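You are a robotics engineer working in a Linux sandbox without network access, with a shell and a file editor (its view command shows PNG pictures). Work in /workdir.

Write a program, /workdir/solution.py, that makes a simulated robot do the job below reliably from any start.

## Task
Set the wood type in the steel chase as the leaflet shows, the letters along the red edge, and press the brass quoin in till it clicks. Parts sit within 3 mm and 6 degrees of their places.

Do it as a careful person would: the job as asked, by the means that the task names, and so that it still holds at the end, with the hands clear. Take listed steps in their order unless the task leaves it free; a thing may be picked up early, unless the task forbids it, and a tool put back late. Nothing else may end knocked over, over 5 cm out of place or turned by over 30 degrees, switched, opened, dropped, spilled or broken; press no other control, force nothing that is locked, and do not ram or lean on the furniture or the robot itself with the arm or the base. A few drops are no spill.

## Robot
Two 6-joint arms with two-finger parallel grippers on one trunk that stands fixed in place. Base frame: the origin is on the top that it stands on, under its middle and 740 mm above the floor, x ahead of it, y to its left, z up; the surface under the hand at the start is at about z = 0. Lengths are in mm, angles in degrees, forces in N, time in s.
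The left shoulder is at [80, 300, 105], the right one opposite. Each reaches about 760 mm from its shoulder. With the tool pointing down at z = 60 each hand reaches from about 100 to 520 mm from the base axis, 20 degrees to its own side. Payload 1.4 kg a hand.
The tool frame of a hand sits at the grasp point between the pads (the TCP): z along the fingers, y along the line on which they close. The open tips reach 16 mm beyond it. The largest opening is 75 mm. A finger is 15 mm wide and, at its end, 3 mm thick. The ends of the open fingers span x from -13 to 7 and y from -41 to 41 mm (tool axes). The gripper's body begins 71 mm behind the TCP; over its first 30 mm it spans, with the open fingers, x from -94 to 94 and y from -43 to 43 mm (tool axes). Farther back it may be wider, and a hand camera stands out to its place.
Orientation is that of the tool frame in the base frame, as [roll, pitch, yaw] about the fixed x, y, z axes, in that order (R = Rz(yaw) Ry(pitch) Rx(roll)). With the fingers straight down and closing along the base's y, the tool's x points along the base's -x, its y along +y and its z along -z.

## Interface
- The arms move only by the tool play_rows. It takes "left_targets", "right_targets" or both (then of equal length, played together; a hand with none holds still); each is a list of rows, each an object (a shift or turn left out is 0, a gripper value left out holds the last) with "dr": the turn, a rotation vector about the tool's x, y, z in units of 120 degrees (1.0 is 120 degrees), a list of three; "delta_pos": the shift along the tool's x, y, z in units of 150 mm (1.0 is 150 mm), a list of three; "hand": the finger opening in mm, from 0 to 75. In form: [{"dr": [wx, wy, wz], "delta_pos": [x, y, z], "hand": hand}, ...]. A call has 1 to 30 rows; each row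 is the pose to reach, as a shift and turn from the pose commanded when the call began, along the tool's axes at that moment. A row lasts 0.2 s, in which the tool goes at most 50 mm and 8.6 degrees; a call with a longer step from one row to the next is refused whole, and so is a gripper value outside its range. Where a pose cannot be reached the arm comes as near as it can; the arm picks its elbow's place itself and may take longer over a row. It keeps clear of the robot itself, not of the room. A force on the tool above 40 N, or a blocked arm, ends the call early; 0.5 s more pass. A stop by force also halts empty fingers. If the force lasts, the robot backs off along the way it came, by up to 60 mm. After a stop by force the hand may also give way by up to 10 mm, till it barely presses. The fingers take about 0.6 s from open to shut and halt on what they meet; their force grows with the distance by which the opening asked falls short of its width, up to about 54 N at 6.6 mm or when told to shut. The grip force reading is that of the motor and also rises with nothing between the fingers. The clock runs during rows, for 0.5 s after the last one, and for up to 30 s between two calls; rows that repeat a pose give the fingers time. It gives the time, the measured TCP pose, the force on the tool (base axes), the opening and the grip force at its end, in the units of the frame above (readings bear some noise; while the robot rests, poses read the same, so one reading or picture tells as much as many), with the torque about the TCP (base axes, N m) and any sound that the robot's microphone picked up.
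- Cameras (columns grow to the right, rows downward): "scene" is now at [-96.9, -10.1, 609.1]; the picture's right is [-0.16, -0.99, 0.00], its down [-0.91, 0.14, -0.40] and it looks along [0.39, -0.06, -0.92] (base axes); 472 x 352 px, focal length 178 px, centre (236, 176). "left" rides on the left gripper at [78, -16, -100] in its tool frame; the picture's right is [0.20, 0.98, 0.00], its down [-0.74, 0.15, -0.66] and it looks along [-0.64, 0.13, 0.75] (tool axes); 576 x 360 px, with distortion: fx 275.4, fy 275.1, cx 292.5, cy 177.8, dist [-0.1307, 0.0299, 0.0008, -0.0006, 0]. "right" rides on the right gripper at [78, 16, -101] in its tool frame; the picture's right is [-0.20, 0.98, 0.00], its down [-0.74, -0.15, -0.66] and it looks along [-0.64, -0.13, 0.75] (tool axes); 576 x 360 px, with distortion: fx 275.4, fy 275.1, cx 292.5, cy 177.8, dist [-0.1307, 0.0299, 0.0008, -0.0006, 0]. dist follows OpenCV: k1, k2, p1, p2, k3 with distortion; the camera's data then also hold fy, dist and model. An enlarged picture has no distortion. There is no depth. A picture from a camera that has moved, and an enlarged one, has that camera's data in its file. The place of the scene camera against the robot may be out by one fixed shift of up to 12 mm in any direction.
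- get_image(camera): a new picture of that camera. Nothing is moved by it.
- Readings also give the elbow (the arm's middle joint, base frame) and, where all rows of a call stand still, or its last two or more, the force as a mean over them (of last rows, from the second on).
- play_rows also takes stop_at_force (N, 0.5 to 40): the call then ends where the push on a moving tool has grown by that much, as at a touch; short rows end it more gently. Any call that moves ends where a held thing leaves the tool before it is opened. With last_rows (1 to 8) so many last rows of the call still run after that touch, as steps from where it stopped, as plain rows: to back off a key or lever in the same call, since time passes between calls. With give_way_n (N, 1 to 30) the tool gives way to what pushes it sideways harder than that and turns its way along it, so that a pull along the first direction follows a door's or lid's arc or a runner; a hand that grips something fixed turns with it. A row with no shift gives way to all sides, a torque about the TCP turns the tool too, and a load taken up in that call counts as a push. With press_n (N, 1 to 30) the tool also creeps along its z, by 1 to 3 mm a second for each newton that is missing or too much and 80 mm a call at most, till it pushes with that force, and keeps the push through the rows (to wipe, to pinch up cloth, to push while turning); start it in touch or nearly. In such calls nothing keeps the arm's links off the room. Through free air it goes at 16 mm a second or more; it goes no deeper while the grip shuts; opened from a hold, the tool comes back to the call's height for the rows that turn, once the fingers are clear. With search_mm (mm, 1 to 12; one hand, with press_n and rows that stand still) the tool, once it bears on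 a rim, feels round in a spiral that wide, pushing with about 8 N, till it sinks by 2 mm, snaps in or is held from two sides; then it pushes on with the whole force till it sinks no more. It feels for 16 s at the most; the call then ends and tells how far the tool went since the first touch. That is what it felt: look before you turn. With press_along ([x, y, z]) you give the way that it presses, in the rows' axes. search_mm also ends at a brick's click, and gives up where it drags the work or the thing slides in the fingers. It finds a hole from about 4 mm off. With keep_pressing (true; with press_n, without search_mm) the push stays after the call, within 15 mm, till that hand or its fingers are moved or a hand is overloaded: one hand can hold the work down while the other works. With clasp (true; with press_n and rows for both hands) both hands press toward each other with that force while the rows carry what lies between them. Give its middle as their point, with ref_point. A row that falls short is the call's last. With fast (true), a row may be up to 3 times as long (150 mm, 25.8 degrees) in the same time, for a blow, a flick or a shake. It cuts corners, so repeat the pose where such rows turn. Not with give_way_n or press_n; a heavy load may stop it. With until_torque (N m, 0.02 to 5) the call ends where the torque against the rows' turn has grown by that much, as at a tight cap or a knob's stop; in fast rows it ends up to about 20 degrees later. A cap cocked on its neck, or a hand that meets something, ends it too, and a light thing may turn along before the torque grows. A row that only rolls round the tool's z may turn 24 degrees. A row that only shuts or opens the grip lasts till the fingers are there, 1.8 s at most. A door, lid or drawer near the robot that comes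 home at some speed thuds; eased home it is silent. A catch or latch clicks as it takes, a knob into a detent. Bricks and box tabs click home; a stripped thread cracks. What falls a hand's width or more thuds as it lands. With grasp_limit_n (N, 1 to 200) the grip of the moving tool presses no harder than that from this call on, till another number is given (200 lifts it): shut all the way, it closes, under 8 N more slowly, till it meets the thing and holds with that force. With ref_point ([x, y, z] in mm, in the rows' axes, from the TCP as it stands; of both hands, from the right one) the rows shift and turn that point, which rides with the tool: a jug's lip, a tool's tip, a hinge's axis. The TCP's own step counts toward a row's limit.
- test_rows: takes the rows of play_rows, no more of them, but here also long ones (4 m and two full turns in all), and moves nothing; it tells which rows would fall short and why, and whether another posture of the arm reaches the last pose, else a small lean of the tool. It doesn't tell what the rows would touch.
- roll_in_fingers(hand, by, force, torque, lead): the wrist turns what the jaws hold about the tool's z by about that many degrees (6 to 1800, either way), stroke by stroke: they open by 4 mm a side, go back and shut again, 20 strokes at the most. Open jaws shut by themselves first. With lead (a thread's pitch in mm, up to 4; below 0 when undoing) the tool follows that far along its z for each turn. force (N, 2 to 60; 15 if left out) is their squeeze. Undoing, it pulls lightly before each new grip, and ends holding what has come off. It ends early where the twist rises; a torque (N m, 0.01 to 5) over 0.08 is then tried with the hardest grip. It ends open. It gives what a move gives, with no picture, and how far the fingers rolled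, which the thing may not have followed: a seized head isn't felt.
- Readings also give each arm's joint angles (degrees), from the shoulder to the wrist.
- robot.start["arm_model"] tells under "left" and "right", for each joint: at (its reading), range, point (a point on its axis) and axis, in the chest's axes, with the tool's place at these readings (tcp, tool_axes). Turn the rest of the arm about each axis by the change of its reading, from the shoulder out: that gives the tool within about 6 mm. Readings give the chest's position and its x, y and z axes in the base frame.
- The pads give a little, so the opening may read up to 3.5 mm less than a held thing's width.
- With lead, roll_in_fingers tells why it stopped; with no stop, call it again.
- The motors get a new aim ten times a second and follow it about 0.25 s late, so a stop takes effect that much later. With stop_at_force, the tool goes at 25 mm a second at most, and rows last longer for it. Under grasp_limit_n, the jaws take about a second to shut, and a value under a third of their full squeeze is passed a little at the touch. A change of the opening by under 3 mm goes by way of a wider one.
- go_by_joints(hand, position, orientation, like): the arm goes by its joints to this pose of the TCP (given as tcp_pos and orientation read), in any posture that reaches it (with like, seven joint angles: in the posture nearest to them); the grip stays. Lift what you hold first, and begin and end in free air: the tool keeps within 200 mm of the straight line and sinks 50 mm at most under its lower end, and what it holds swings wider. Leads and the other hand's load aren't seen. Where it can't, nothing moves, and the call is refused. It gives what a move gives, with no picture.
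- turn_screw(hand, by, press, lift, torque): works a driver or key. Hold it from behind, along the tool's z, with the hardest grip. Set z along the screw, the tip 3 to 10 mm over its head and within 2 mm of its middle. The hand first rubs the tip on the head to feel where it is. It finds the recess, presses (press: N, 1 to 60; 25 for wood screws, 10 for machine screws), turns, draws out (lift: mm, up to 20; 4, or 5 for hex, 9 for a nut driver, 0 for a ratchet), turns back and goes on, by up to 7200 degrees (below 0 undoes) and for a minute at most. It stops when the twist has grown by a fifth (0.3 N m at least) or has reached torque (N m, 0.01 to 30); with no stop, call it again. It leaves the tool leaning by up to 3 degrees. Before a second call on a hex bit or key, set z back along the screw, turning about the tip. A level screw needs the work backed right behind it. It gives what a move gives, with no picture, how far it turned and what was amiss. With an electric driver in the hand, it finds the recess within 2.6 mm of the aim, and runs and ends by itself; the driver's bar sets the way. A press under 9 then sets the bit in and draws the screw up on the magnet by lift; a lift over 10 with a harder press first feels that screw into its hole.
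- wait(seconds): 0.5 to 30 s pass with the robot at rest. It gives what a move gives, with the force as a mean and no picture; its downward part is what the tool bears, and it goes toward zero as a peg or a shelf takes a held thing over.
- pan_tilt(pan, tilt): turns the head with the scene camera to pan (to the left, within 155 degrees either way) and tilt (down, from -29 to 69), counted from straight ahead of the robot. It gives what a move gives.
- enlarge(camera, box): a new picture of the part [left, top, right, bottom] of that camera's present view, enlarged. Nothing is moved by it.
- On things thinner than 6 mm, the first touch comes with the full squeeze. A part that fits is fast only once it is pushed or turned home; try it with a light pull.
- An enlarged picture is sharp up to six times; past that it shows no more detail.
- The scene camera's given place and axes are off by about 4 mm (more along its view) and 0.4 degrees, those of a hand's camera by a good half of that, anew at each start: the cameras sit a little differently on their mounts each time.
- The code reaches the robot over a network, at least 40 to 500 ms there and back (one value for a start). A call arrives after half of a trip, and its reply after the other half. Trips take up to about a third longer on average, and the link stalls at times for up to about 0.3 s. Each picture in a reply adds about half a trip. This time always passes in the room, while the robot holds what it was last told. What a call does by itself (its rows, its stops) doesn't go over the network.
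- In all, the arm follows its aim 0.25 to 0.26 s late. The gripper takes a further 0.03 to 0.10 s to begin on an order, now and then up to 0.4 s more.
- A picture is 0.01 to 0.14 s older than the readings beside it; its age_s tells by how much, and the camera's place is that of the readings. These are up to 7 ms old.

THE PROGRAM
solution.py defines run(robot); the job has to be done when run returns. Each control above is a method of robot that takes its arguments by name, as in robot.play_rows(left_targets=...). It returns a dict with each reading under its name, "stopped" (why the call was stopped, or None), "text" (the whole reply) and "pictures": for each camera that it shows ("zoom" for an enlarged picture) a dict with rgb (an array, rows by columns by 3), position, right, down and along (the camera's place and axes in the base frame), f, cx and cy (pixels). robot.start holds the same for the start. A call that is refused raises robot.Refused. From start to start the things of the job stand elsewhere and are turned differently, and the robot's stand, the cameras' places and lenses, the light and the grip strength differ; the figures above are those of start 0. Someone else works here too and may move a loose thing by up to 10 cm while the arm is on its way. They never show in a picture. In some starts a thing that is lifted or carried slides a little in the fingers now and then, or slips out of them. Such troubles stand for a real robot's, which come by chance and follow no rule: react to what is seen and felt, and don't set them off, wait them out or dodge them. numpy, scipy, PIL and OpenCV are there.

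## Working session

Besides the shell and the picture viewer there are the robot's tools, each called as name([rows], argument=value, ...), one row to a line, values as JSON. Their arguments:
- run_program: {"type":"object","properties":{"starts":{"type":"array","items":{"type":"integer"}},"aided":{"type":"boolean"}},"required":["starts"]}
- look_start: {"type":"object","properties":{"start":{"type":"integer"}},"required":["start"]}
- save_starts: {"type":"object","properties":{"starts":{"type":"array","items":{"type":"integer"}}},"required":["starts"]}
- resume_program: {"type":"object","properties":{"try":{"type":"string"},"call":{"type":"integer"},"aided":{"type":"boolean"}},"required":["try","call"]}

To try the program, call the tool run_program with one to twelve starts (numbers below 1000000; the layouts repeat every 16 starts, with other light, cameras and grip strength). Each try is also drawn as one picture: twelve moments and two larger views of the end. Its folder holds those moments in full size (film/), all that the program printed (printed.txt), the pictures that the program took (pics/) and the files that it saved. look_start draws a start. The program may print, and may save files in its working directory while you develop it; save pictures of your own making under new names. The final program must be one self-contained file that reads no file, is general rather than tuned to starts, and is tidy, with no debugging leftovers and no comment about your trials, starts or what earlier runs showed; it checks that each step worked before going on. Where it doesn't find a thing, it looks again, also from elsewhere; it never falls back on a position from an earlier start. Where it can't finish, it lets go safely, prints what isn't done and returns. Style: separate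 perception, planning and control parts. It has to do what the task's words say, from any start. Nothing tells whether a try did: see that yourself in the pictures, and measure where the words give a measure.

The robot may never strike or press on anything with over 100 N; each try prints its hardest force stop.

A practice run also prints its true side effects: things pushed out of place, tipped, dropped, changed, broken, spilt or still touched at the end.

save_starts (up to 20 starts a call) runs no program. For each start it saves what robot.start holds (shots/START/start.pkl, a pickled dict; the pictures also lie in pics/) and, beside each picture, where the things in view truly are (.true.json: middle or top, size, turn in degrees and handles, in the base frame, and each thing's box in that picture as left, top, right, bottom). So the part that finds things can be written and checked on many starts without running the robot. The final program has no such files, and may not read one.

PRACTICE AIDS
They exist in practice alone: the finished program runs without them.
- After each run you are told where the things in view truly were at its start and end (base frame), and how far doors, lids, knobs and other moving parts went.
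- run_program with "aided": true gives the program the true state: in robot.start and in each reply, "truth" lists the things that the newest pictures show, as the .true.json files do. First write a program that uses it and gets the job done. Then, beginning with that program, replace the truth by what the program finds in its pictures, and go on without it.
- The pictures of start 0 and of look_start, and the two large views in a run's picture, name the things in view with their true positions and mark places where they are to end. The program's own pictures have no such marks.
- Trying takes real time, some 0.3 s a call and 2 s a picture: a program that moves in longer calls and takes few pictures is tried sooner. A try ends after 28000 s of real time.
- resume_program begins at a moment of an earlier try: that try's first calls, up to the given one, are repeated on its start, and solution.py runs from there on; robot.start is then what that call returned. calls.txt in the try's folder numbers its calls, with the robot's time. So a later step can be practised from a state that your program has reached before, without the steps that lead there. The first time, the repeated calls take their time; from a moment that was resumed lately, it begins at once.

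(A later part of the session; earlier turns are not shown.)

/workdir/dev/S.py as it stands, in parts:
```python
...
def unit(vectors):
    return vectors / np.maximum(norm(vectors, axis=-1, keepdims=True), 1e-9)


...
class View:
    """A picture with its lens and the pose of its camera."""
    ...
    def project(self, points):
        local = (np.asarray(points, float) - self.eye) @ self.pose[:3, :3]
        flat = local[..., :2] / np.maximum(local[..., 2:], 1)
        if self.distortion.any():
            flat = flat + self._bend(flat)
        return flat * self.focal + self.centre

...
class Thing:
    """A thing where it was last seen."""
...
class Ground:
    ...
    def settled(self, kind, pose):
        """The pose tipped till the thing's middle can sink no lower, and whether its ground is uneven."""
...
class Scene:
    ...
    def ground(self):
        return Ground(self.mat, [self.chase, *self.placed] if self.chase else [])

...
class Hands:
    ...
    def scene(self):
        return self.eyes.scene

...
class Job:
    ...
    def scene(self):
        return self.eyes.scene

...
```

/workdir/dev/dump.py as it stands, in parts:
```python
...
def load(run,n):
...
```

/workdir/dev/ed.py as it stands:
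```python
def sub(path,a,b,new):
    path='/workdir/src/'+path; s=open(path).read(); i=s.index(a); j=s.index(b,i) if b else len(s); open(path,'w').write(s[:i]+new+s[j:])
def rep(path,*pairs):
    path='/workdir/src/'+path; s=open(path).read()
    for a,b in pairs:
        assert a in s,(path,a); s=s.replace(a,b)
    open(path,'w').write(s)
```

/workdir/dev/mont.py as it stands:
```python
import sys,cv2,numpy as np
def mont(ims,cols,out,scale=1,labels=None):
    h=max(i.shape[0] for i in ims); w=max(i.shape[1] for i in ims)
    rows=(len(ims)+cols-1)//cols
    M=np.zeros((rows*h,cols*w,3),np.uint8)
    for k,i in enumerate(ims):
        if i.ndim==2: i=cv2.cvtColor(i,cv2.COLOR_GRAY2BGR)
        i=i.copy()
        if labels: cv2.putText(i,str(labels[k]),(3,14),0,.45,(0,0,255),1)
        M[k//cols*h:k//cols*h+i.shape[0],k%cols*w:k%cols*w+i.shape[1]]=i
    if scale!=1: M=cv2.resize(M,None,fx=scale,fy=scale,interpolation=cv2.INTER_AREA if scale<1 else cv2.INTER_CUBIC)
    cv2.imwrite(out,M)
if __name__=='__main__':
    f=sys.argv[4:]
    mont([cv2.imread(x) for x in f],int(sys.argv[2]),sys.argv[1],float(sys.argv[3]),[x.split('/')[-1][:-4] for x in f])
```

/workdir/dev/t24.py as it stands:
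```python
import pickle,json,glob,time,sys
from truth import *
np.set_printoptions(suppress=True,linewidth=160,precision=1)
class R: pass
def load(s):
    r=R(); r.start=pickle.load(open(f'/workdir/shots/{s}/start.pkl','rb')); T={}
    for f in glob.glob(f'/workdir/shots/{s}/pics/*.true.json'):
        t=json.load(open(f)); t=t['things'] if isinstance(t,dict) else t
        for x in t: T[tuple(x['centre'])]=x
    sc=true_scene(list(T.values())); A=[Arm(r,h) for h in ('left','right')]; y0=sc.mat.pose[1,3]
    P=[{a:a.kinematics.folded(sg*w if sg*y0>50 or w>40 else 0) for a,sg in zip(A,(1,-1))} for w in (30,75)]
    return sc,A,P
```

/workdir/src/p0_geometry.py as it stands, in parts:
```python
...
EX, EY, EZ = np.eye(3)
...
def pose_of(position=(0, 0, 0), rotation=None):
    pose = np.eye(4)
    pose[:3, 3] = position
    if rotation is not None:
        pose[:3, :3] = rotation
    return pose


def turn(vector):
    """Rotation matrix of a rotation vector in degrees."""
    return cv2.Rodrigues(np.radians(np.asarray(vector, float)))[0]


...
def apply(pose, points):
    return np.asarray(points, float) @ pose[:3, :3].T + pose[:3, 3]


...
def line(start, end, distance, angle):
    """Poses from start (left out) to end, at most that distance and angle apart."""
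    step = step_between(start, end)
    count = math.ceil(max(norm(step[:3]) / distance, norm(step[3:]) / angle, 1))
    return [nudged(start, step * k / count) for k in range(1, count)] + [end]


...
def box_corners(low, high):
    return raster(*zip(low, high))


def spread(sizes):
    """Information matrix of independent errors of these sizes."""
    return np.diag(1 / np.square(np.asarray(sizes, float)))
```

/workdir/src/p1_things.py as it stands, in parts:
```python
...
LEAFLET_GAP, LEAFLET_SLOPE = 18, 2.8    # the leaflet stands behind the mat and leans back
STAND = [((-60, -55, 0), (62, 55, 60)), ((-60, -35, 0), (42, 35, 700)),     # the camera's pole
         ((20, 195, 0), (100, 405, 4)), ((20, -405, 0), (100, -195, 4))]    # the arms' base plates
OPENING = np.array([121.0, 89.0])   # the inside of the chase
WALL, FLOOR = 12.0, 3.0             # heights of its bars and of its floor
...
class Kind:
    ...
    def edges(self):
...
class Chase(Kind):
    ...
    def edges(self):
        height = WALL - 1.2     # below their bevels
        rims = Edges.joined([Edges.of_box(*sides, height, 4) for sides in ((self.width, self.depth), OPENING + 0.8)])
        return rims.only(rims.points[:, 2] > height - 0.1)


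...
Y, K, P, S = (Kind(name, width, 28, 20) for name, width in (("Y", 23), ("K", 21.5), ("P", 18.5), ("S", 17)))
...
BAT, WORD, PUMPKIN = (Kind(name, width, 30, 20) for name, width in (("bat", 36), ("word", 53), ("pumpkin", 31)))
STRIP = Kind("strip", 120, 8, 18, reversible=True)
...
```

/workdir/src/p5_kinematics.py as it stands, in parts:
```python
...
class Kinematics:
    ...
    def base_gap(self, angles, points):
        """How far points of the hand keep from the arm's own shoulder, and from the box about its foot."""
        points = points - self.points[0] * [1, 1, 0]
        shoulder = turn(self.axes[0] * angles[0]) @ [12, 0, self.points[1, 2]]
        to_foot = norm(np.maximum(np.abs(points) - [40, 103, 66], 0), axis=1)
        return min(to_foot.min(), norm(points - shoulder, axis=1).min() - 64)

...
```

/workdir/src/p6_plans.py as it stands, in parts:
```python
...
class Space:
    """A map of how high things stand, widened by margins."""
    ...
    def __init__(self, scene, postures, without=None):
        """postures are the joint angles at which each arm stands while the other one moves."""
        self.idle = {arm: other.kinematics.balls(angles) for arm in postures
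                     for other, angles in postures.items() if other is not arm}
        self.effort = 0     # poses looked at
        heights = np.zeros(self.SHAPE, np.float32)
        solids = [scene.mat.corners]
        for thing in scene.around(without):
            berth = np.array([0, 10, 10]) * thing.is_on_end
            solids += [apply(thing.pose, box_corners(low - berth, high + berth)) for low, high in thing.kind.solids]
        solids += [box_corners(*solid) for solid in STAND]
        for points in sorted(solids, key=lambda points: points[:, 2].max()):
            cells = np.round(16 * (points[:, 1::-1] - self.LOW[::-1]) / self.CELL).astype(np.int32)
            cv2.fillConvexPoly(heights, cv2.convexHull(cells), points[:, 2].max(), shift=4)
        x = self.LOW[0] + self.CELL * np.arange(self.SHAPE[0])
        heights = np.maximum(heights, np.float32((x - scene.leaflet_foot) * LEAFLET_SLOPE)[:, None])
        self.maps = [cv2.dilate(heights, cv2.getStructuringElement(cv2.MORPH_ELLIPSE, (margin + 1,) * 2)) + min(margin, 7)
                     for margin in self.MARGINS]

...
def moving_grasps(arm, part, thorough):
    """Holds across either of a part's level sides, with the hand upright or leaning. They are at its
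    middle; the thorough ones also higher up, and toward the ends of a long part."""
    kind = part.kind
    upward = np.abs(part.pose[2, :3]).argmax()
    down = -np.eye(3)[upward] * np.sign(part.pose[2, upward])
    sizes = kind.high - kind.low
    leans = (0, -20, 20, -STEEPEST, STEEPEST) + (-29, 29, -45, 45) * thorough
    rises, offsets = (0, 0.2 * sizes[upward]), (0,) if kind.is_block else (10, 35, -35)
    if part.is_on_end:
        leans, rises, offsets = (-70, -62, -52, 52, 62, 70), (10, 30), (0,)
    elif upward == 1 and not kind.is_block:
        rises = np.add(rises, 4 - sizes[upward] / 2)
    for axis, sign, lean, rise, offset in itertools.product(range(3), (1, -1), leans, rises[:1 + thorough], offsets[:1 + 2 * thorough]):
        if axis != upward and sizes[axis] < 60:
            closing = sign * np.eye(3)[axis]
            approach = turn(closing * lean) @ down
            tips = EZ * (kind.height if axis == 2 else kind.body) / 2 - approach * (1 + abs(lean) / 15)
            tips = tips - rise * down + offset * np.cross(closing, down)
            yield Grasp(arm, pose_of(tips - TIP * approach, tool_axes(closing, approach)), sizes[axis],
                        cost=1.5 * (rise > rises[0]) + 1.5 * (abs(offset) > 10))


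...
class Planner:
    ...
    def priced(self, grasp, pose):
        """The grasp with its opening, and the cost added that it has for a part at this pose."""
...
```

```bash
cd /workdir && ls runs/021_start39/pics | sed -n '1,3p'; ls runs/021_start39/pics | grep -E "^(31[6-9]|32[0-9])" ; cd dev; cat > t38.py <<'E'
import json,glob,cv2,numpy as np
from S import *
from mont import mont
ims=[]
for f in sorted(glob.glob('/workdir/runs/021_start*/pics/*.json')):
    if 'true' in f or 'zoom' in f or 'scene' in f: continue
    j=json.load(open(f))
    if 'position' not in j: continue
    p=np.array(j['position']); al=np.array(j['along']); d=np.array([0,0,50])-p
    if unit(d)@al>0.8 and norm(d)<330: ims.append((norm(d),f))
print(len(ims)); out=[]
for _,f in sorted(ims)[::max(len(ims)//4,1)][:4]:
    j=json.load(open(f)); im=cv2.imread(f[:-5]+'.png'); j['rgb']=im; j.setdefault('f',j.get('fx')); v=View(j); print(f,np.round(j['position']))
    for r,z in ((50,0),(50,30),(50,60),(25,60),(25,120),(25,180)):
        for q in v.project([[r*np.cos(a),r*np.sin(a),z] for a in np.arange(0,6.28,.15)]): cv2.circle(im,tuple(np.clip(q,-999,999).astype(int).tolist()),1,(0,255,0),-1)
    out.append(im)
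mont(out,2,'/workdir/pics/a.png',1)
E
python3 t38.py
```

```text
000_left.json
000_left.png
000_right.json
7
/workdir/runs/021_start46/pics/383_left.json [198.  50. 187.]
/workdir/runs/021_start44/pics/464_right.json [ 155. -192.  175.]
/workdir/runs/021_start43/pics/092_right.json [244. -45. 182.]
/workdir/runs/021_start46/pics/208_right.json [233. -86. 186.]
```

View /workdir/pics/a.png

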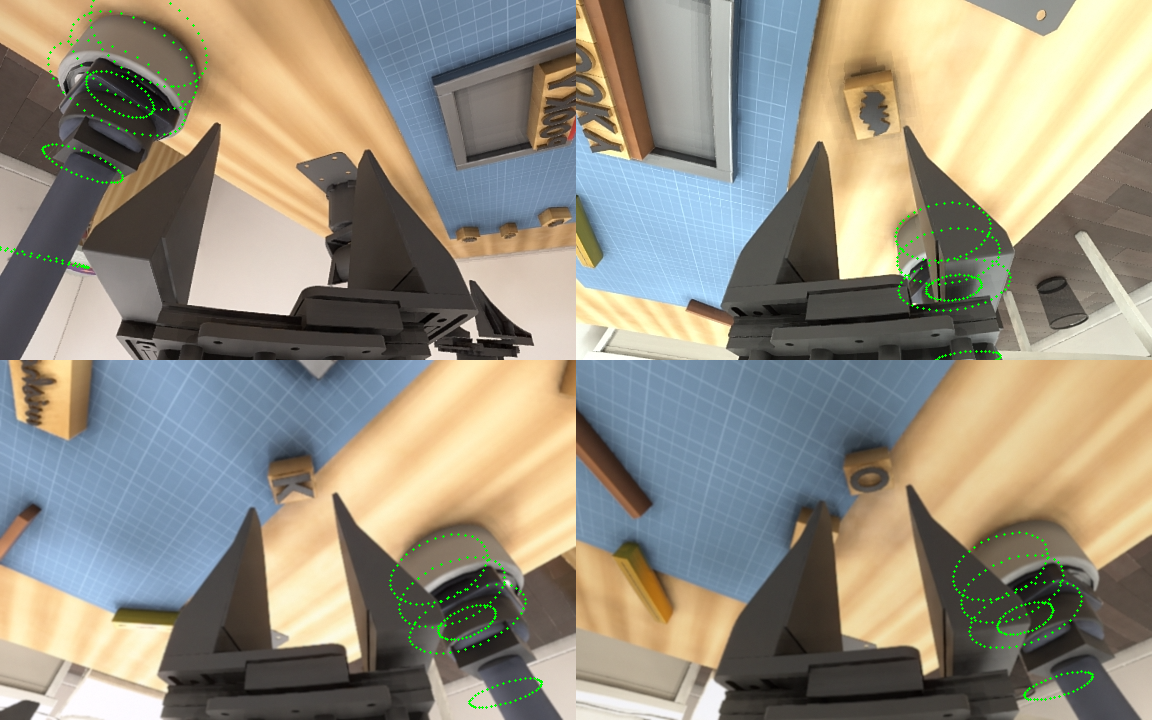

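```bash
cd /workdir/dev && python3 - <<'E'
from ed import *
rep('p0_geometry.py',('''def spread(sizes):''','''def cylinder(radius, height):
    """Points round the top of an upright cylinder about the origin."""
    return np.array([turn(EZ * angle) @ [radius, 0, height] for angle in range(0, 360, 20)])


def spread(sizes):'''))
sub('p1_things.py',"STAND = [","OPENING =",'''STAND = [cylinder(62, 48), cylinder(46, 120), cylinder(31, 700),    # the scene camera's pole
         box_corners([20, 195, 0], [100, 405, 4]), box_corners([20, -405, 0], [100, -195, 4])]     # the arms' plates
''')
rep('p6_plans.py',("        solids += [box_corners(*solid) for solid in STAND]\n",""),("solids = [scene.mat.corners]","solids = [scene.mat.corners, *STAND]"),
("(-29, 29, -45, 45) * thorough","(-10, 10, -29, 29, -45, 45) * thorough"))
rep('p5_kinematics.py',("[40, 103, 66]","[37, 99, 61]"))
E
python3 build.py; cat > t39.py <<'E'
from t24 import *
# coverage of first grasps near the robot, on an empty table
sc,A,PP=load(3); sc.loose=[]; rng=np.random.default_rng(0); kinds=[S,Y,WORD,STRIP]
im=np.full((560,1300,3),255,np.uint8); res=Counter(); t0=time.time()
sp=Space(sc,PP[1]); N=int(sys.argv[1])
for n in range(N):
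    k=kinds[n%4]; spot=np.array([rng.uniform(20,175),rng.uniform(-420,0),20]); yaw=rng.uniform(0,360)
    p=Thing(k,sc.ground.settled(k,pose_of(spot,turn(EZ*yaw)))[0],1); P=apply(p.pose,k.edges.points)
    if norm(P[:,:2],axis=1).min()<60 or ((np.abs(P[:,:2]-[60,-300])-[48,110]).max(1)<0).any(): continue
    pl=object.__new__(Planner); pl.kind=k; pl.space=sp; pl.barred=()
    ok=[g for arm in A for g in (pl.priced(g,p.pose) for g in moving_grasps(arm,p,True)) if g.cost<math.inf]
    res[k.name,bool(ok)]+=1
    q=lambda p:(int(30-p[1]*2.9),int(540-p[0]*2.9))
    cv2.line(im,q(apply(p.pose,[-k.width/4,0,0])),q(apply(p.pose,[k.width/4,0,0])),(0,0,255) if not ok else (0,160,0) if len(ok)>2 else (0,200,255),2)
cv2.rectangle(im,q([20,-195]),q([100,-405]),(0,0,0)); cv2.circle(im,q([0,0]),145,(0,0,0)); cv2.imwrite('/workdir/pics/a.png',im); print(sorted(res.items()),time.time()-t0)
E
(timeout 500 python3 t32.py plain 0 6 13 7 11 > /tmp/a.txt 2>&1 & timeout 500 python3 t39.py 900 > /tmp/b.txt 2>&1; wait; cat /tmp/a.txt /tmp/b.txt)
```

```text
0 10s Y:R0(6)R0(2) K:L0(7)R0(2) O:R29(11)R0(2) O:R10(6)R0(2) P:L30(10)R0(2) S:R20(7)R0(2) strip:L10(7)R0(2) bat:R0(2) word:L0(7)R0(2) pumpkin:R0(7)R0(2) strip:R0(2) quoin:R0(2)
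6 6s K:L0(6)R0(2) O:R0(7)R0(2) P:R0(6)R0(2) S:R0(2) strip:R0(3) bat:R10(6)R0(2) word:L9(6)R0(2) pumpkin:R35(10)R0(2) strip:R0(2) quoin:L20(9)R0(3)
13 9s Y:L0(6)L0(2) K:L0(7)L0(2) O:R0(3) O:L0(2) P:R10(7)R0(2) S:R0(6)R0(2) strip:FAIL[ 31. 152.   9.] bat:L10(7)L0(2) word:L10(7)L0(2) pumpkin:R0(3) strip:R0(2) quoin:L0(2)
7 5s Y:R0(7)L0(2) K:L10(6)L0(2) O:L0(2) O:L0(2) S:L0(7)L0(2) strip:L10(7)L0(2) bat:L0(7)L0(2) word:L0(2) pumpkin:L0(2) strip:R0(7)L0(2) quoin:L0(2)
11 10s Y:R10(6)R0(2) K:R0(2) O:R10(7)R0(2) O:R0(2) P:L0(6)R0(2) strip:L0(6)R0(2) bat:L10(7)R0(2) word:L0(6)R0(2) pumpkin:R0(2) strip:R0(2) quoin:L0(9)R0(2)
[(('S', False), 3), (('S', True), 132), (('Y', False), 3), (('Y', True), 126), (('strip', False), 3), (('strip', True), 91), (('word', True), 112)] 124.469810962677
```

View /workdir/pics/a.png

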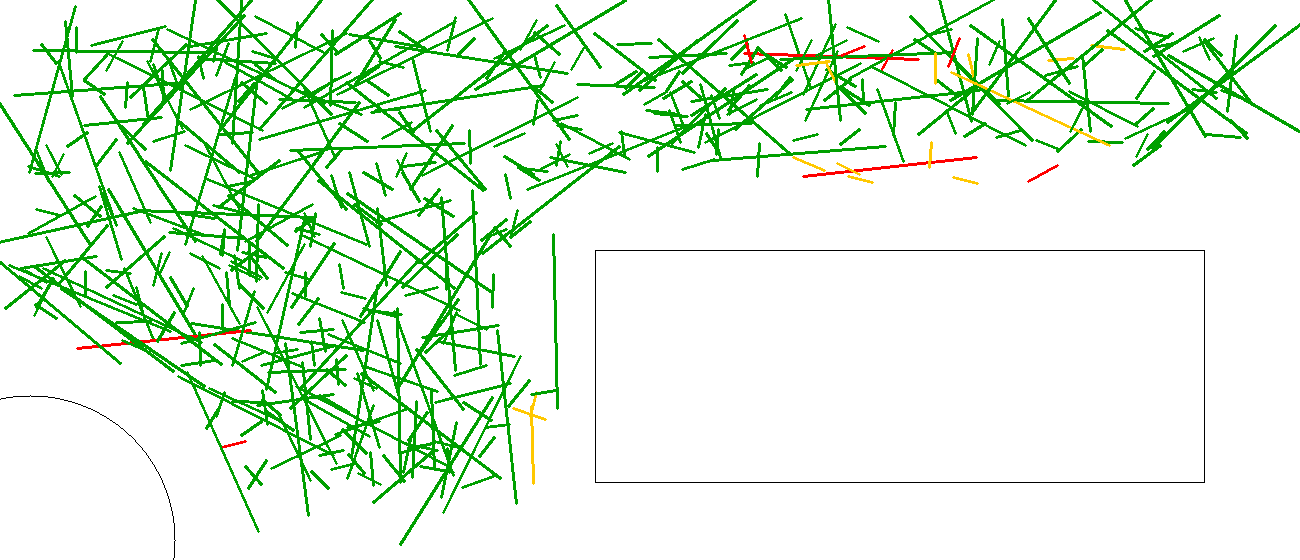

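```bash
cd /workdir && python3 - <<'E'
import cv2,glob
fs=sorted(glob.glob('runs/021_start45/pics/*.png')); print([f.split('/')[-1] for f in fs])
import json,numpy as np,sys
sys.path.insert(0,'dev'); from S import *
best=[]
for f in fs:
    if 'zoom' not in f: continue
    j=json.load(open(f[:-4]+'.json')); im=cv2.imread(f); j['rgb']=im; j.setdefault('f',j.get('fx')); v=View(j); q=v.project([31,152,9]); best.append((norm(q-v.size/2),f))
best.sort(); ims=[cv2.imread(f) for _,f in best[:2]]; cv2.imwrite('pics/a.png',np.hstack(ims)); print(best[:2],ims[0].shape)
E
```

```text
['000_left.png', '000_right.png', '000_scene.png', '006_scene.png', '007_zoom.png', '008_zoom.png', '009_zoom.png', '010_zoom.png', '011_zoom.png', '012_zoom.png', '013_zoom.png', '014_zoom.png', '015_zoom.png', '016_zoom.png', '018_zoom.png', '019_zoom.png', '020_zoom.png', '021_zoom.png', '022_zoom.png']
[(np.float64(153.95168125033726), 'runs/021_start45/pics/012_zoom.png'), (np.float64(297.46525981062905), 'runs/021_start45/pics/015_zoom.png')] (352, 472, 3)
```

View /workdir/pics/a.png

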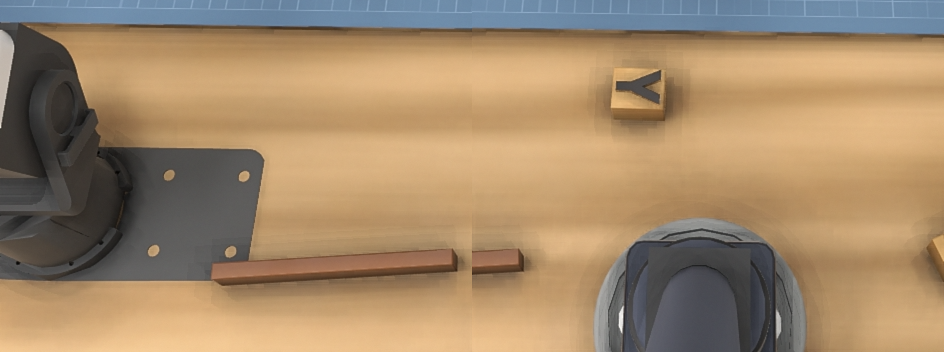

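```bash
cd /workdir; wc -l src/*; ls dev | head -100
```

```text
    13 src/head.py
    99 src/p0_geometry.py
   203 src/p1_things.py
   313 src/p2_view.py
   457 src/p3_things.py
    96 src/p4_scene.py
   115 src/p5_kinematics.py
   389 src/p6_plans.py
   236 src/p7_arm.py
   173 src/p8_eyes.py
   238 src/p9_hands.py
   198 src/pa_job.py
  2530 total
S.py
__pycache__
build.py
cal.pkl
cal2.pkl
ck.py
dbg.py
dev_montage.py
dump.py
ed.py
exp_click.py
exp_self.py
exp_survey.py
g0.py
glyph.pkl
glyph.py
glyphs.txt
kin.py
m.py
maps.pkl
meas.pkl
meas.py
mkglyph.py
mont.py
plot.py
stub.sh
t1.py
t10.py
t11.py
t12.py
t13.py
t14.py
t15.py
t16.py
t17.py
t18.py
t19.py
t2.py
t20.py
t21.py
t22.py
t23.py
t24.py
t25.py
t26.py
t27.py
t28.py
t29.py
t3.py
t30.py
t31.py
t32.py
t33.py
t34.py
t35.py
t36.py
t37.py
t38.py
t39.py
t4.py
t5.py
t6.py
t7.py
t8.py
t9.py
truth.py
xl.py
```

```bash
cd /workdir; cat src/head* src/p0_geometry* src/p1_things*
```

```text
import itertools
import math
from collections import Counter
from contextlib import suppress
from dataclasses import dataclass, field, replace
from functools import cached_property, lru_cache, partial

import cv2
import numpy as np
from numpy.linalg import norm
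from scipy.optimize import linprog
from scipy.spatial import cKDTree
from scipy.spatial.transform import Rotation
# ======================================================================================
# Geometry: poses are 4 x 4 matrices, lengths mm, angles degrees
# ======================================================================================

EX, EY, EZ = np.eye(3)
BALL = np.array([np.divide(way, norm(way)) for way in itertools.product((-1, 0, 1), repeat=3) if any(way)])
HALF_TURN = np.diag([-1.0, -1, 1, 1])


def pose_of(position=(0, 0, 0), rotation=None):
    pose = np.eye(4)
    pose[:3, 3] = position
    if rotation is not None:
        pose[:3, :3] = rotation
    return pose


def turn(vector):
    """Rotation matrix of a rotation vector in degrees."""
    return cv2.Rodrigues(np.radians(np.asarray(vector, float)))[0]


def turn_vector(rotation):
    return Rotation.from_matrix(rotation).as_rotvec(degrees=True)


def inverse(pose):
    return pose_of(-pose[:3, :3].T @ pose[:3, 3], pose[:3, :3].T)


def apply(pose, points):
    return np.asarray(points, float) @ pose[:3, :3].T + pose[:3, 3]


def shifted(pose, shift):
    return pose_of(pose[:3, 3] + shift, pose[:3, :3])


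def nudged(pose, step):
    """The pose shifted by step[:3] and turned about its own origin by step[3:], in outer axes."""
    return pose_of(pose[:3, 3] + step[:3], turn(step[3:]) @ pose[:3, :3])


def step_between(start, end):
    """The step that nudges start into end."""
    return np.r_[end[:3, 3] - start[:3, 3], turn_vector(end[:3, :3] @ start[:3, :3].T)]


def gap_between(start, end):
    """Distance and angle between two poses."""
    step = step_between(start, end)
    return norm(step[:3]), norm(step[3:])


def line(start, end, distance, angle):
    """Poses from start (left out) to end, at most that distance and angle apart."""
    step = step_between(start, end)
    count = math.ceil(max(norm(step[:3]) / distance, norm(step[3:]) / angle, 1))
    return [nudged(start, step * k / count) for k in range(1, count)] + [end]


def unit(vectors):
    return vectors / np.maximum(norm(vectors, axis=-1, keepdims=True), 1e-9)


def angle_about(axis, start, end):
    """The turn about axis that brings start closest to end."""
    (a, b, c), (d, e, f), (g, h, i) = axis, start, end
    sine = a * (e * i - f * h) + b * (f * g - d * i) + c * (d * h - e * g)
    return math.degrees(math.atan2(sine, start @ end - (axis @ start) * (axis @ end)))


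def turn_onto(start, end):
    """The least rotation that takes the direction start to the direction end."""
    axis = unit(np.cross(start, end))
    return turn(axis * angle_about(axis, start, end))


def upright(heading):
    """The tool's axes with the fingers down and its x at that heading."""
    return turn(EZ * heading) @ np.diag([1.0, -1, -1])


def raster(*ticks):
    return np.array(list(itertools.product(*ticks)), float)


def box_corners(low, high):
    return raster(*zip(low, high))


def cylinder(radius, height):
    """Points round the top of an upright cylinder about the origin."""
    return np.array([turn(EZ * angle) @ [radius, 0, height] for angle in range(0, 360, 20)])


def spread(sizes):
    """Information matrix of independent errors of these sizes."""
    return np.diag(1 / np.square(np.asarray(sizes, float)))
# ======================================================================================
# The things of the job
# ======================================================================================
# A thing's own frame has its origin under its middle. As it lies in the finished forme,
# x points to the robot's right, y to the red edge and z up.

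GRID = 10.0                         # pitch of the lines on the mat
MAT_SIZE, MAT_TOP = np.array([300.0, 800.0]), 6.0
TABLE = (-20, -750), (500, 750)     # the area in which things are looked for
LEAFLET_GAP, LEAFLET_SLOPE = 18, 2.8    # the leaflet stands behind the mat and leans back
STAND = [cylinder(62, 48), cylinder(46, 120), cylinder(31, 700),    # the scene camera's pole
         box_corners([20, 195, 0], [100, 405, 4]), box_corners([20, -405, 0], [100, -195, 4])]     # the arms' plates
OPENING = np.array([121.0, 89.0])   # the inside of the chase
WALL, FLOOR = 12.0, 3.0             # heights of its bars and of its floor
RELIEF = 3.0                        # how far a glyph stands out of its block

# Outlines of the glyphs as seen on the blocks, in tenths of a mm
GLYPHS = {
    "O": "83,0 79,38 68,70 50,96 27,112 0,118 -27,112 -50,96 -68,70 -79,38 -83,0 -79,-38 -68,-70 -50,-96 "
         "-27,-112 0,-118 27,-112 50,-96 68,-70 79,-38 / 45,0 43,25 37,44 28,59 16,68 0,71 -16,68 -28,59 "
         "-37,44 -43,25 -45,0 -43,-25 -37,-44 -28,-59 -16,-68 0,-71 16,-68 28,-59 37,-44 43,-25",
    "bat": "-156,-21 -156,-27 -132,-13 -122,-15 -113,-22 -102,-54 -80,-36 -63,-40 -58,-45 -46,-74 -31,-64 "
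           "-17,-82 -5,-89 5,-89 12,-86 29,-66 33,-66 46,-74 58,-45 75,-36 80,-36 102,-54 112,-24 127,-13 "
           "156,-26 138,54 95,85 89,81 60,43 37,27 34,30 35,49 30,85 9,56 -9,56 -29,86 -35,48 -34,30 -36,28 "
           "-55,39 -89,83 -95,85 -138,54",
    "S": "-8,-120 -22,-117 -39,-110 -48,-102 -57,-91 -65,-76 -68,-66 -70,-52 -68,-31 -60,-12 -47,3 -29,14 7,31 "
         "18,39 23,49 22,61 12,74 1,75 -6,72 -12,67 -16,55 -19,51 -64,51 -62,76 -57,87 -42,105 -19,117 -5,120 "
         "11,120 22,118 36,112 48,104 61,89 67,75 70,58 69,32 65,20 58,9 49,-1 34,-10 -4,-27 -18,-38 -22,-48 "
         "-21,-61 -12,-72 3,-74 11,-72 17,-66 21,-58 25,-48 70,-48 70,-59 66,-74 55,-94 44,-106 34,-112 17,-118 "
         "7,-120",
    "Y": "94,118 44,117 4,27 0,23 -10,38 -45,116 -95,115 -25,-37 -23,-112 -21,-117 24,-116 24,-45 26,-36 "
         "96,115",
    "pumpkin": "-93,50 -107,43 -119,29 -130,2 -133,-25 -131,-45 -118,-78 -104,-92 -87,-97 -85,-94 -96,-66 -101,-31 "
               "-97,14 -85,45 -86,50 / 86,51 85,46 97,18 102,-20 99,-62 86,-95 92,-98 107,-91 124,-69 132,-43 "
               "133,-11 126,17 115,36 104,46 / -53,63 -68,54 -84,33 -93,1 -95,-24 -91,-59 -80,-88 -60,-106 -43,-110 "
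               "-31,-105 -29,-100 -41,-54 -42,-6 -38,24 -28,56 -37,62 / 45,64 37,62 29,56 37,28 42,-6 41,-61 31,-105"
               " 42,-110 52,-110 63,-105 73,-95 85,-72 92,-41 93,-7 85,27 74,48 62,59 / -3,69 -20,54 -29,33 -34,8 "
               "-36,-35 -31,-72 -23,-95 -10,-111 -5,-114 4,-114 16,-104 22,-93 33,-55 36,-27 33,15 26,40 14,61 5,68 "
               "/ -7,114 -14,88 -14,78 14,78 15,87 10,112 7,115",
    "word": "-174,-54 -180,-66 -191,-68 -194,-65 -179,-53 / 58,-51 58,-60 52,-67 46,-69 39,-65 42,-60 / -192,-22 "
            "-181,-36 -181,-40 -190,-50 -197,-52 -199,-50 -199,-37 -196,-25 / 39,-21 44,-23 53,-38 46,-48 36,-52 "
            "34,-50 34,-35 / -147,-7 -142,-5 -135,-9 -127,-17 -118,-33 -123,-34 -136,-25 -145,-16 / 66,36 65,26 "
            "71,20 82,19 87,23 87,30 81,37 69,38 / -52,40 -47,36 -44,25 -50,31 / -243,-38 -229,-57 -216,-63 "
            "-204,-76 -194,-80 -173,-78 -159,-63 -143,-74 -128,-79 -107,-77 -93,-63 -73,-74 -59,-73 -53,-69 "
            "-50,-63 -50,-51 -55,-34 -55,-26 -52,-23 -46,-24 -39,-32 -20,-72 -14,-77 -9,-77 -5,-73 2,-57 16,-63 "
            "27,-75 40,-80 60,-77 73,-63 91,-73 103,-75 115,-70 122,-56 133,-57 142,-53 146,-48 149,-48 171,-73 "
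            "179,-77 190,-77 196,-71 201,-60 216,-73 227,-76 239,-68 243,-55 236,-22 225,-7 217,-8 215,-11 "
            "226,-47 225,-59 219,-61 211,-53 195,-27 190,-12 181,-8 176,-15 181,-41 181,-60 177,-62 158,-39 "
            "150,-22 148,-8 143,-1 135,0 130,-6 135,-26 135,-41 131,-47 125,-47 117,-38 112,-23 101,-5 94,1 88,2 "
            "83,-2 83,-6 103,-48 103,-59 98,-63 92,-63 80,-54 69,-36 55,-25 41,-3 39,8 34,13 27,11 26,-6 17,-31 "
            "15,-49 11,-51 5,-47 -4,-33 -17,8 -38,52 -53,73 -63,79 -69,76 -72,68 -66,39 -47,5 -27,-15 -23,-28 "
            "-25,-30 -34,-18 -49,-6 -61,-5 -68,-8 -74,-16 -76,-27 -67,-57 -70,-63 -77,-62 -92,-47 -102,-26 "
            "-119,-6 -133,3 -144,6 -153,5 -160,0 -160,-19 -145,-37 -130,-45 -116,-48 -112,-52 -113,-62 -119,-67 "
            "-133,-67 -147,-59 -158,-48 -163,-37 -171,-32 -187,-13 -193,5 -200,13 -206,10 -206,-4 -216,-35 "
            "-217,-51 -223,-52 -238,-36",
    "K": "-84,116 -10,1 -88,-116 -33,-116 28,-28 36,-22 39,-42 41,-116 86,-117 88,-115 87,116 50,117 41,115 "
         "39,35 36,21 15,46 -33,116",
    "P": "-17,69 -8,73 18,73 26,70 28,16 25,13 -4,11 -13,13 -22,20 -28,34 -28,51 -25,60 / -34,112 -47,105 "
         "-59,94 -73,65 -75,33 -73,19 -66,2 -50,-17 -33,-27 -15,-32 24,-34 28,-38 31,-116 71,-117 74,-115 "
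         "75,-76 74,115 72,117 -10,117",
}


@dataclass
class Edges:
    """Points along the edges of a thing."""
    points: np.ndarray
    tangents: np.ndarray    # on a glyph, the ink lies to their left
    faces: np.ndarray       # normals of the two faces that meet there
    inked: np.ndarray       # whether they belong to the glyph

    @staticmethod
    def of_line(start, end, faces, inked, spacing):
        count = max(round(norm(end - start) / spacing), 1)
        points = start + np.outer((np.arange(count) + 0.5) / count, end - start)
        return Edges(points, np.tile(unit(end - start), (count, 1)), np.tile(faces, (count, 1, 1)),
                     np.full(count, inked))

    @staticmethod
    def of_bar(width, section, spacing):
        """A bar along x, whose cross-section has these corners (y, z), counter-clockwise."""
        corners = np.c_[np.zeros(len(section)), section]
        nexts, half = np.roll(corners, -1, 0), EX * width / 2
        faces = unit(np.cross(nexts - corners, EX))
        lines = []
        for start, end, face, before in zip(corners, nexts, faces, np.roll(faces, 1, 0)):
            lines.append(Edges.of_line(start - half, start + half, [face, before], False, spacing))
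            lines += [Edges.of_line(start + way * half, end + way * half, [face, way * EX], False, spacing) for way in (1, -1)]
        return Edges.joined(lines)

    @staticmethod
    def of_box(width, depth, height, spacing):
        return Edges.of_bar(width, np.array([[-0.5, 0], [0.5, 0], [0.5, 1], [-0.5, 1]]) * [depth, height], spacing)

    @staticmethod
    def joined(pieces):
        return Edges(*(np.concatenate(column) for column in zip(*(vars(piece).values() for piece in pieces))))

    def only(self, chosen):
        return Edges(*(column[chosen] for column in vars(self).values()))

    def at(self, pose):
        return Edges(apply(pose, self.points), self.tangents @ pose[:3, :3].T, self.faces @ pose[:3, :3].T, self.inked)

    def facing(self, eye):
        """How squarely each of the two faces is turned to the eye."""
        return (self.faces * unit(eye - self.points)[:, None]).sum(2)


class Kind:
    """A kind of thing: a box, which may bear a glyph."""

    def __init__(self, name, width, depth, height, reversible=False):
        self.name, self.width, self.depth, self.body = name, width, depth, height
        self.reversible = reversible        # the same after half a turn
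        self.outlines = [np.array([pair.split(",") for pair in outline.split()], float) / 10
                         for outline in GLYPHS[name].split("/")] if name in GLYPHS else []
        self.is_block = bool(self.outlines)
        self.height = height + RELIEF * self.is_block
        self.low = np.array([-width / 2, -depth / 2, 0])
        self.high = np.array([width / 2, depth / 2, self.height])
        self.middle = EZ * height / 2
        self.solids = [(self.low, np.r_[self.high[:2], height])]

    def ink(self, points):
        """Which points of the face (x, y) lie on the glyph."""
        within = [[cv2.pointPolygonTest(outline.astype(np.float32), (x, y), False) > 0 for x, y in points.tolist()]
                  for outline in self.outlines]
        return np.sum(within, 0) % 2 == 1

    @cached_property
    def edges(self):
        pieces = [Edges.of_box(self.width, self.depth, self.body, 2.5)]
        for outline in self.outlines:
            corners = np.c_[outline, np.full(len(outline), self.height)]
            line = Edges.joined([Edges.of_line(start, end, [EZ, EZ], True, 1.8)
                                 for start, end in zip(corners, np.roll(corners, -1, 0))])
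            if self.ink((line.points + 0.15 * np.cross(EZ, line.tangents))[:, :2]).mean() < 0.5:
                line.tangents = -line.tangents
            pieces.append(line)
        return Edges.joined(pieces)

    @cached_property
    def face(self):
        """A raster of points over the glyph's plane, and how much of each is ink."""
        x, y = np.meshgrid(*(np.arange(-half + 0.5, half, 0.25) for half in self.high[:2]))
        ink = self.ink(np.c_[x.ravel(), y.ravel()]).reshape(x.shape).astype(np.float32)
        points = np.dstack([x, y, np.full(x.shape, self.height)])
        return points[::2, ::2], cv2.GaussianBlur(ink, (0, 0), 1.2)[::2, ::2]


class Chase(Kind):
    """The steel frame; only the rims of its top face are sharp enough to go by."""

    def __init__(self, width, depth):
        super().__init__("chase", width, depth, WALL)
        (left, near, _), (right, far, _), (x, y) = self.low, self.high, OPENING / 2
        self.solids = [(np.array([a, b, 0]), np.array([c, d, WALL])) for a, b, c, d in (
            (left, near, -x, far), (x, near, right, far), (left, near, right, -y), (left, y, right, far))]
        self.solids.append((self.low, np.array([right, far, FLOOR])))

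    @cached_property
    def edges(self):
        height = WALL - 1.2     # below their bevels
        rims = Edges.joined([Edges.of_box(*sides, height, 4) for sides in ((self.width, self.depth), OPENING + 0.8)])
        return rims.only(rims.points[:, 2] > height - 0.1)


class Quoin(Kind):
    """A bar with a dark slit along its top, and a foot that tapers."""

    TAPER, FOOT = 5.5, 7.0

    @cached_property
    def edges(self):
        half = [(self.FOOT / 2, 0), (self.depth / 2, self.TAPER), (self.depth / 2, self.height)]
        return Edges.of_bar(self.width, half + [(-y, z) for y, z in half[::-1]], 2.5)


CHASE = Chase(147, 115)
Y, K, P, S = (Kind(name, width, 28, 20) for name, width in (("Y", 23), ("K", 21.5), ("P", 18.5), ("S", 17)))
O = Kind("O", 20, 28, 20, reversible=True)
BAT, WORD, PUMPKIN = (Kind(name, width, 30, 20) for name, width in (("bat", 36), ("word", 53), ("pumpkin", 31)))
STRIP = Kind("strip", 120, 8, 18, reversible=True)
QUOIN = Quoin("quoin", 120, 14, 20, reversible=True)

# The leaflet's forme, row by row from the red edge and from left to right
FORME = [[Y, K, O, O, P, S], [STRIP], [BAT, WORD, PUMPKIN], [STRIP], [QUOIN]]
PARTS = list(itertools.chain(*FORME))

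# The hand, in tool axes. A finger's cross-sections: z, how far back it reaches along x, its thickness
TIP = 16.0
FINGER = [(TIP, -5.5, 3.3), (-6, -27, 7.3), (-46, -62, 24), (-72, -62, 24)]
FINGER_FRONT = 6.8
APEX = np.array([5.5, 1.75, 15.3])      # the point of a closed finger, as its camera sees it
HAND_BODY = box_corners([-94, -52, -110], [12, 52, -68])


def hand_hulls(opening):
    """Convex pieces that make up the hand."""
    sections = [box_corners([back, opening / 2, z], [FINGER_FRONT, opening / 2 + thick, z]) for z, back, thick in FINGER]
    pieces = [np.vstack(sections[:2]), np.vstack(sections[1:])]
    return [piece * [1, side, 1] for piece in pieces for side in (1, -1)] + [HAND_BODY]
```

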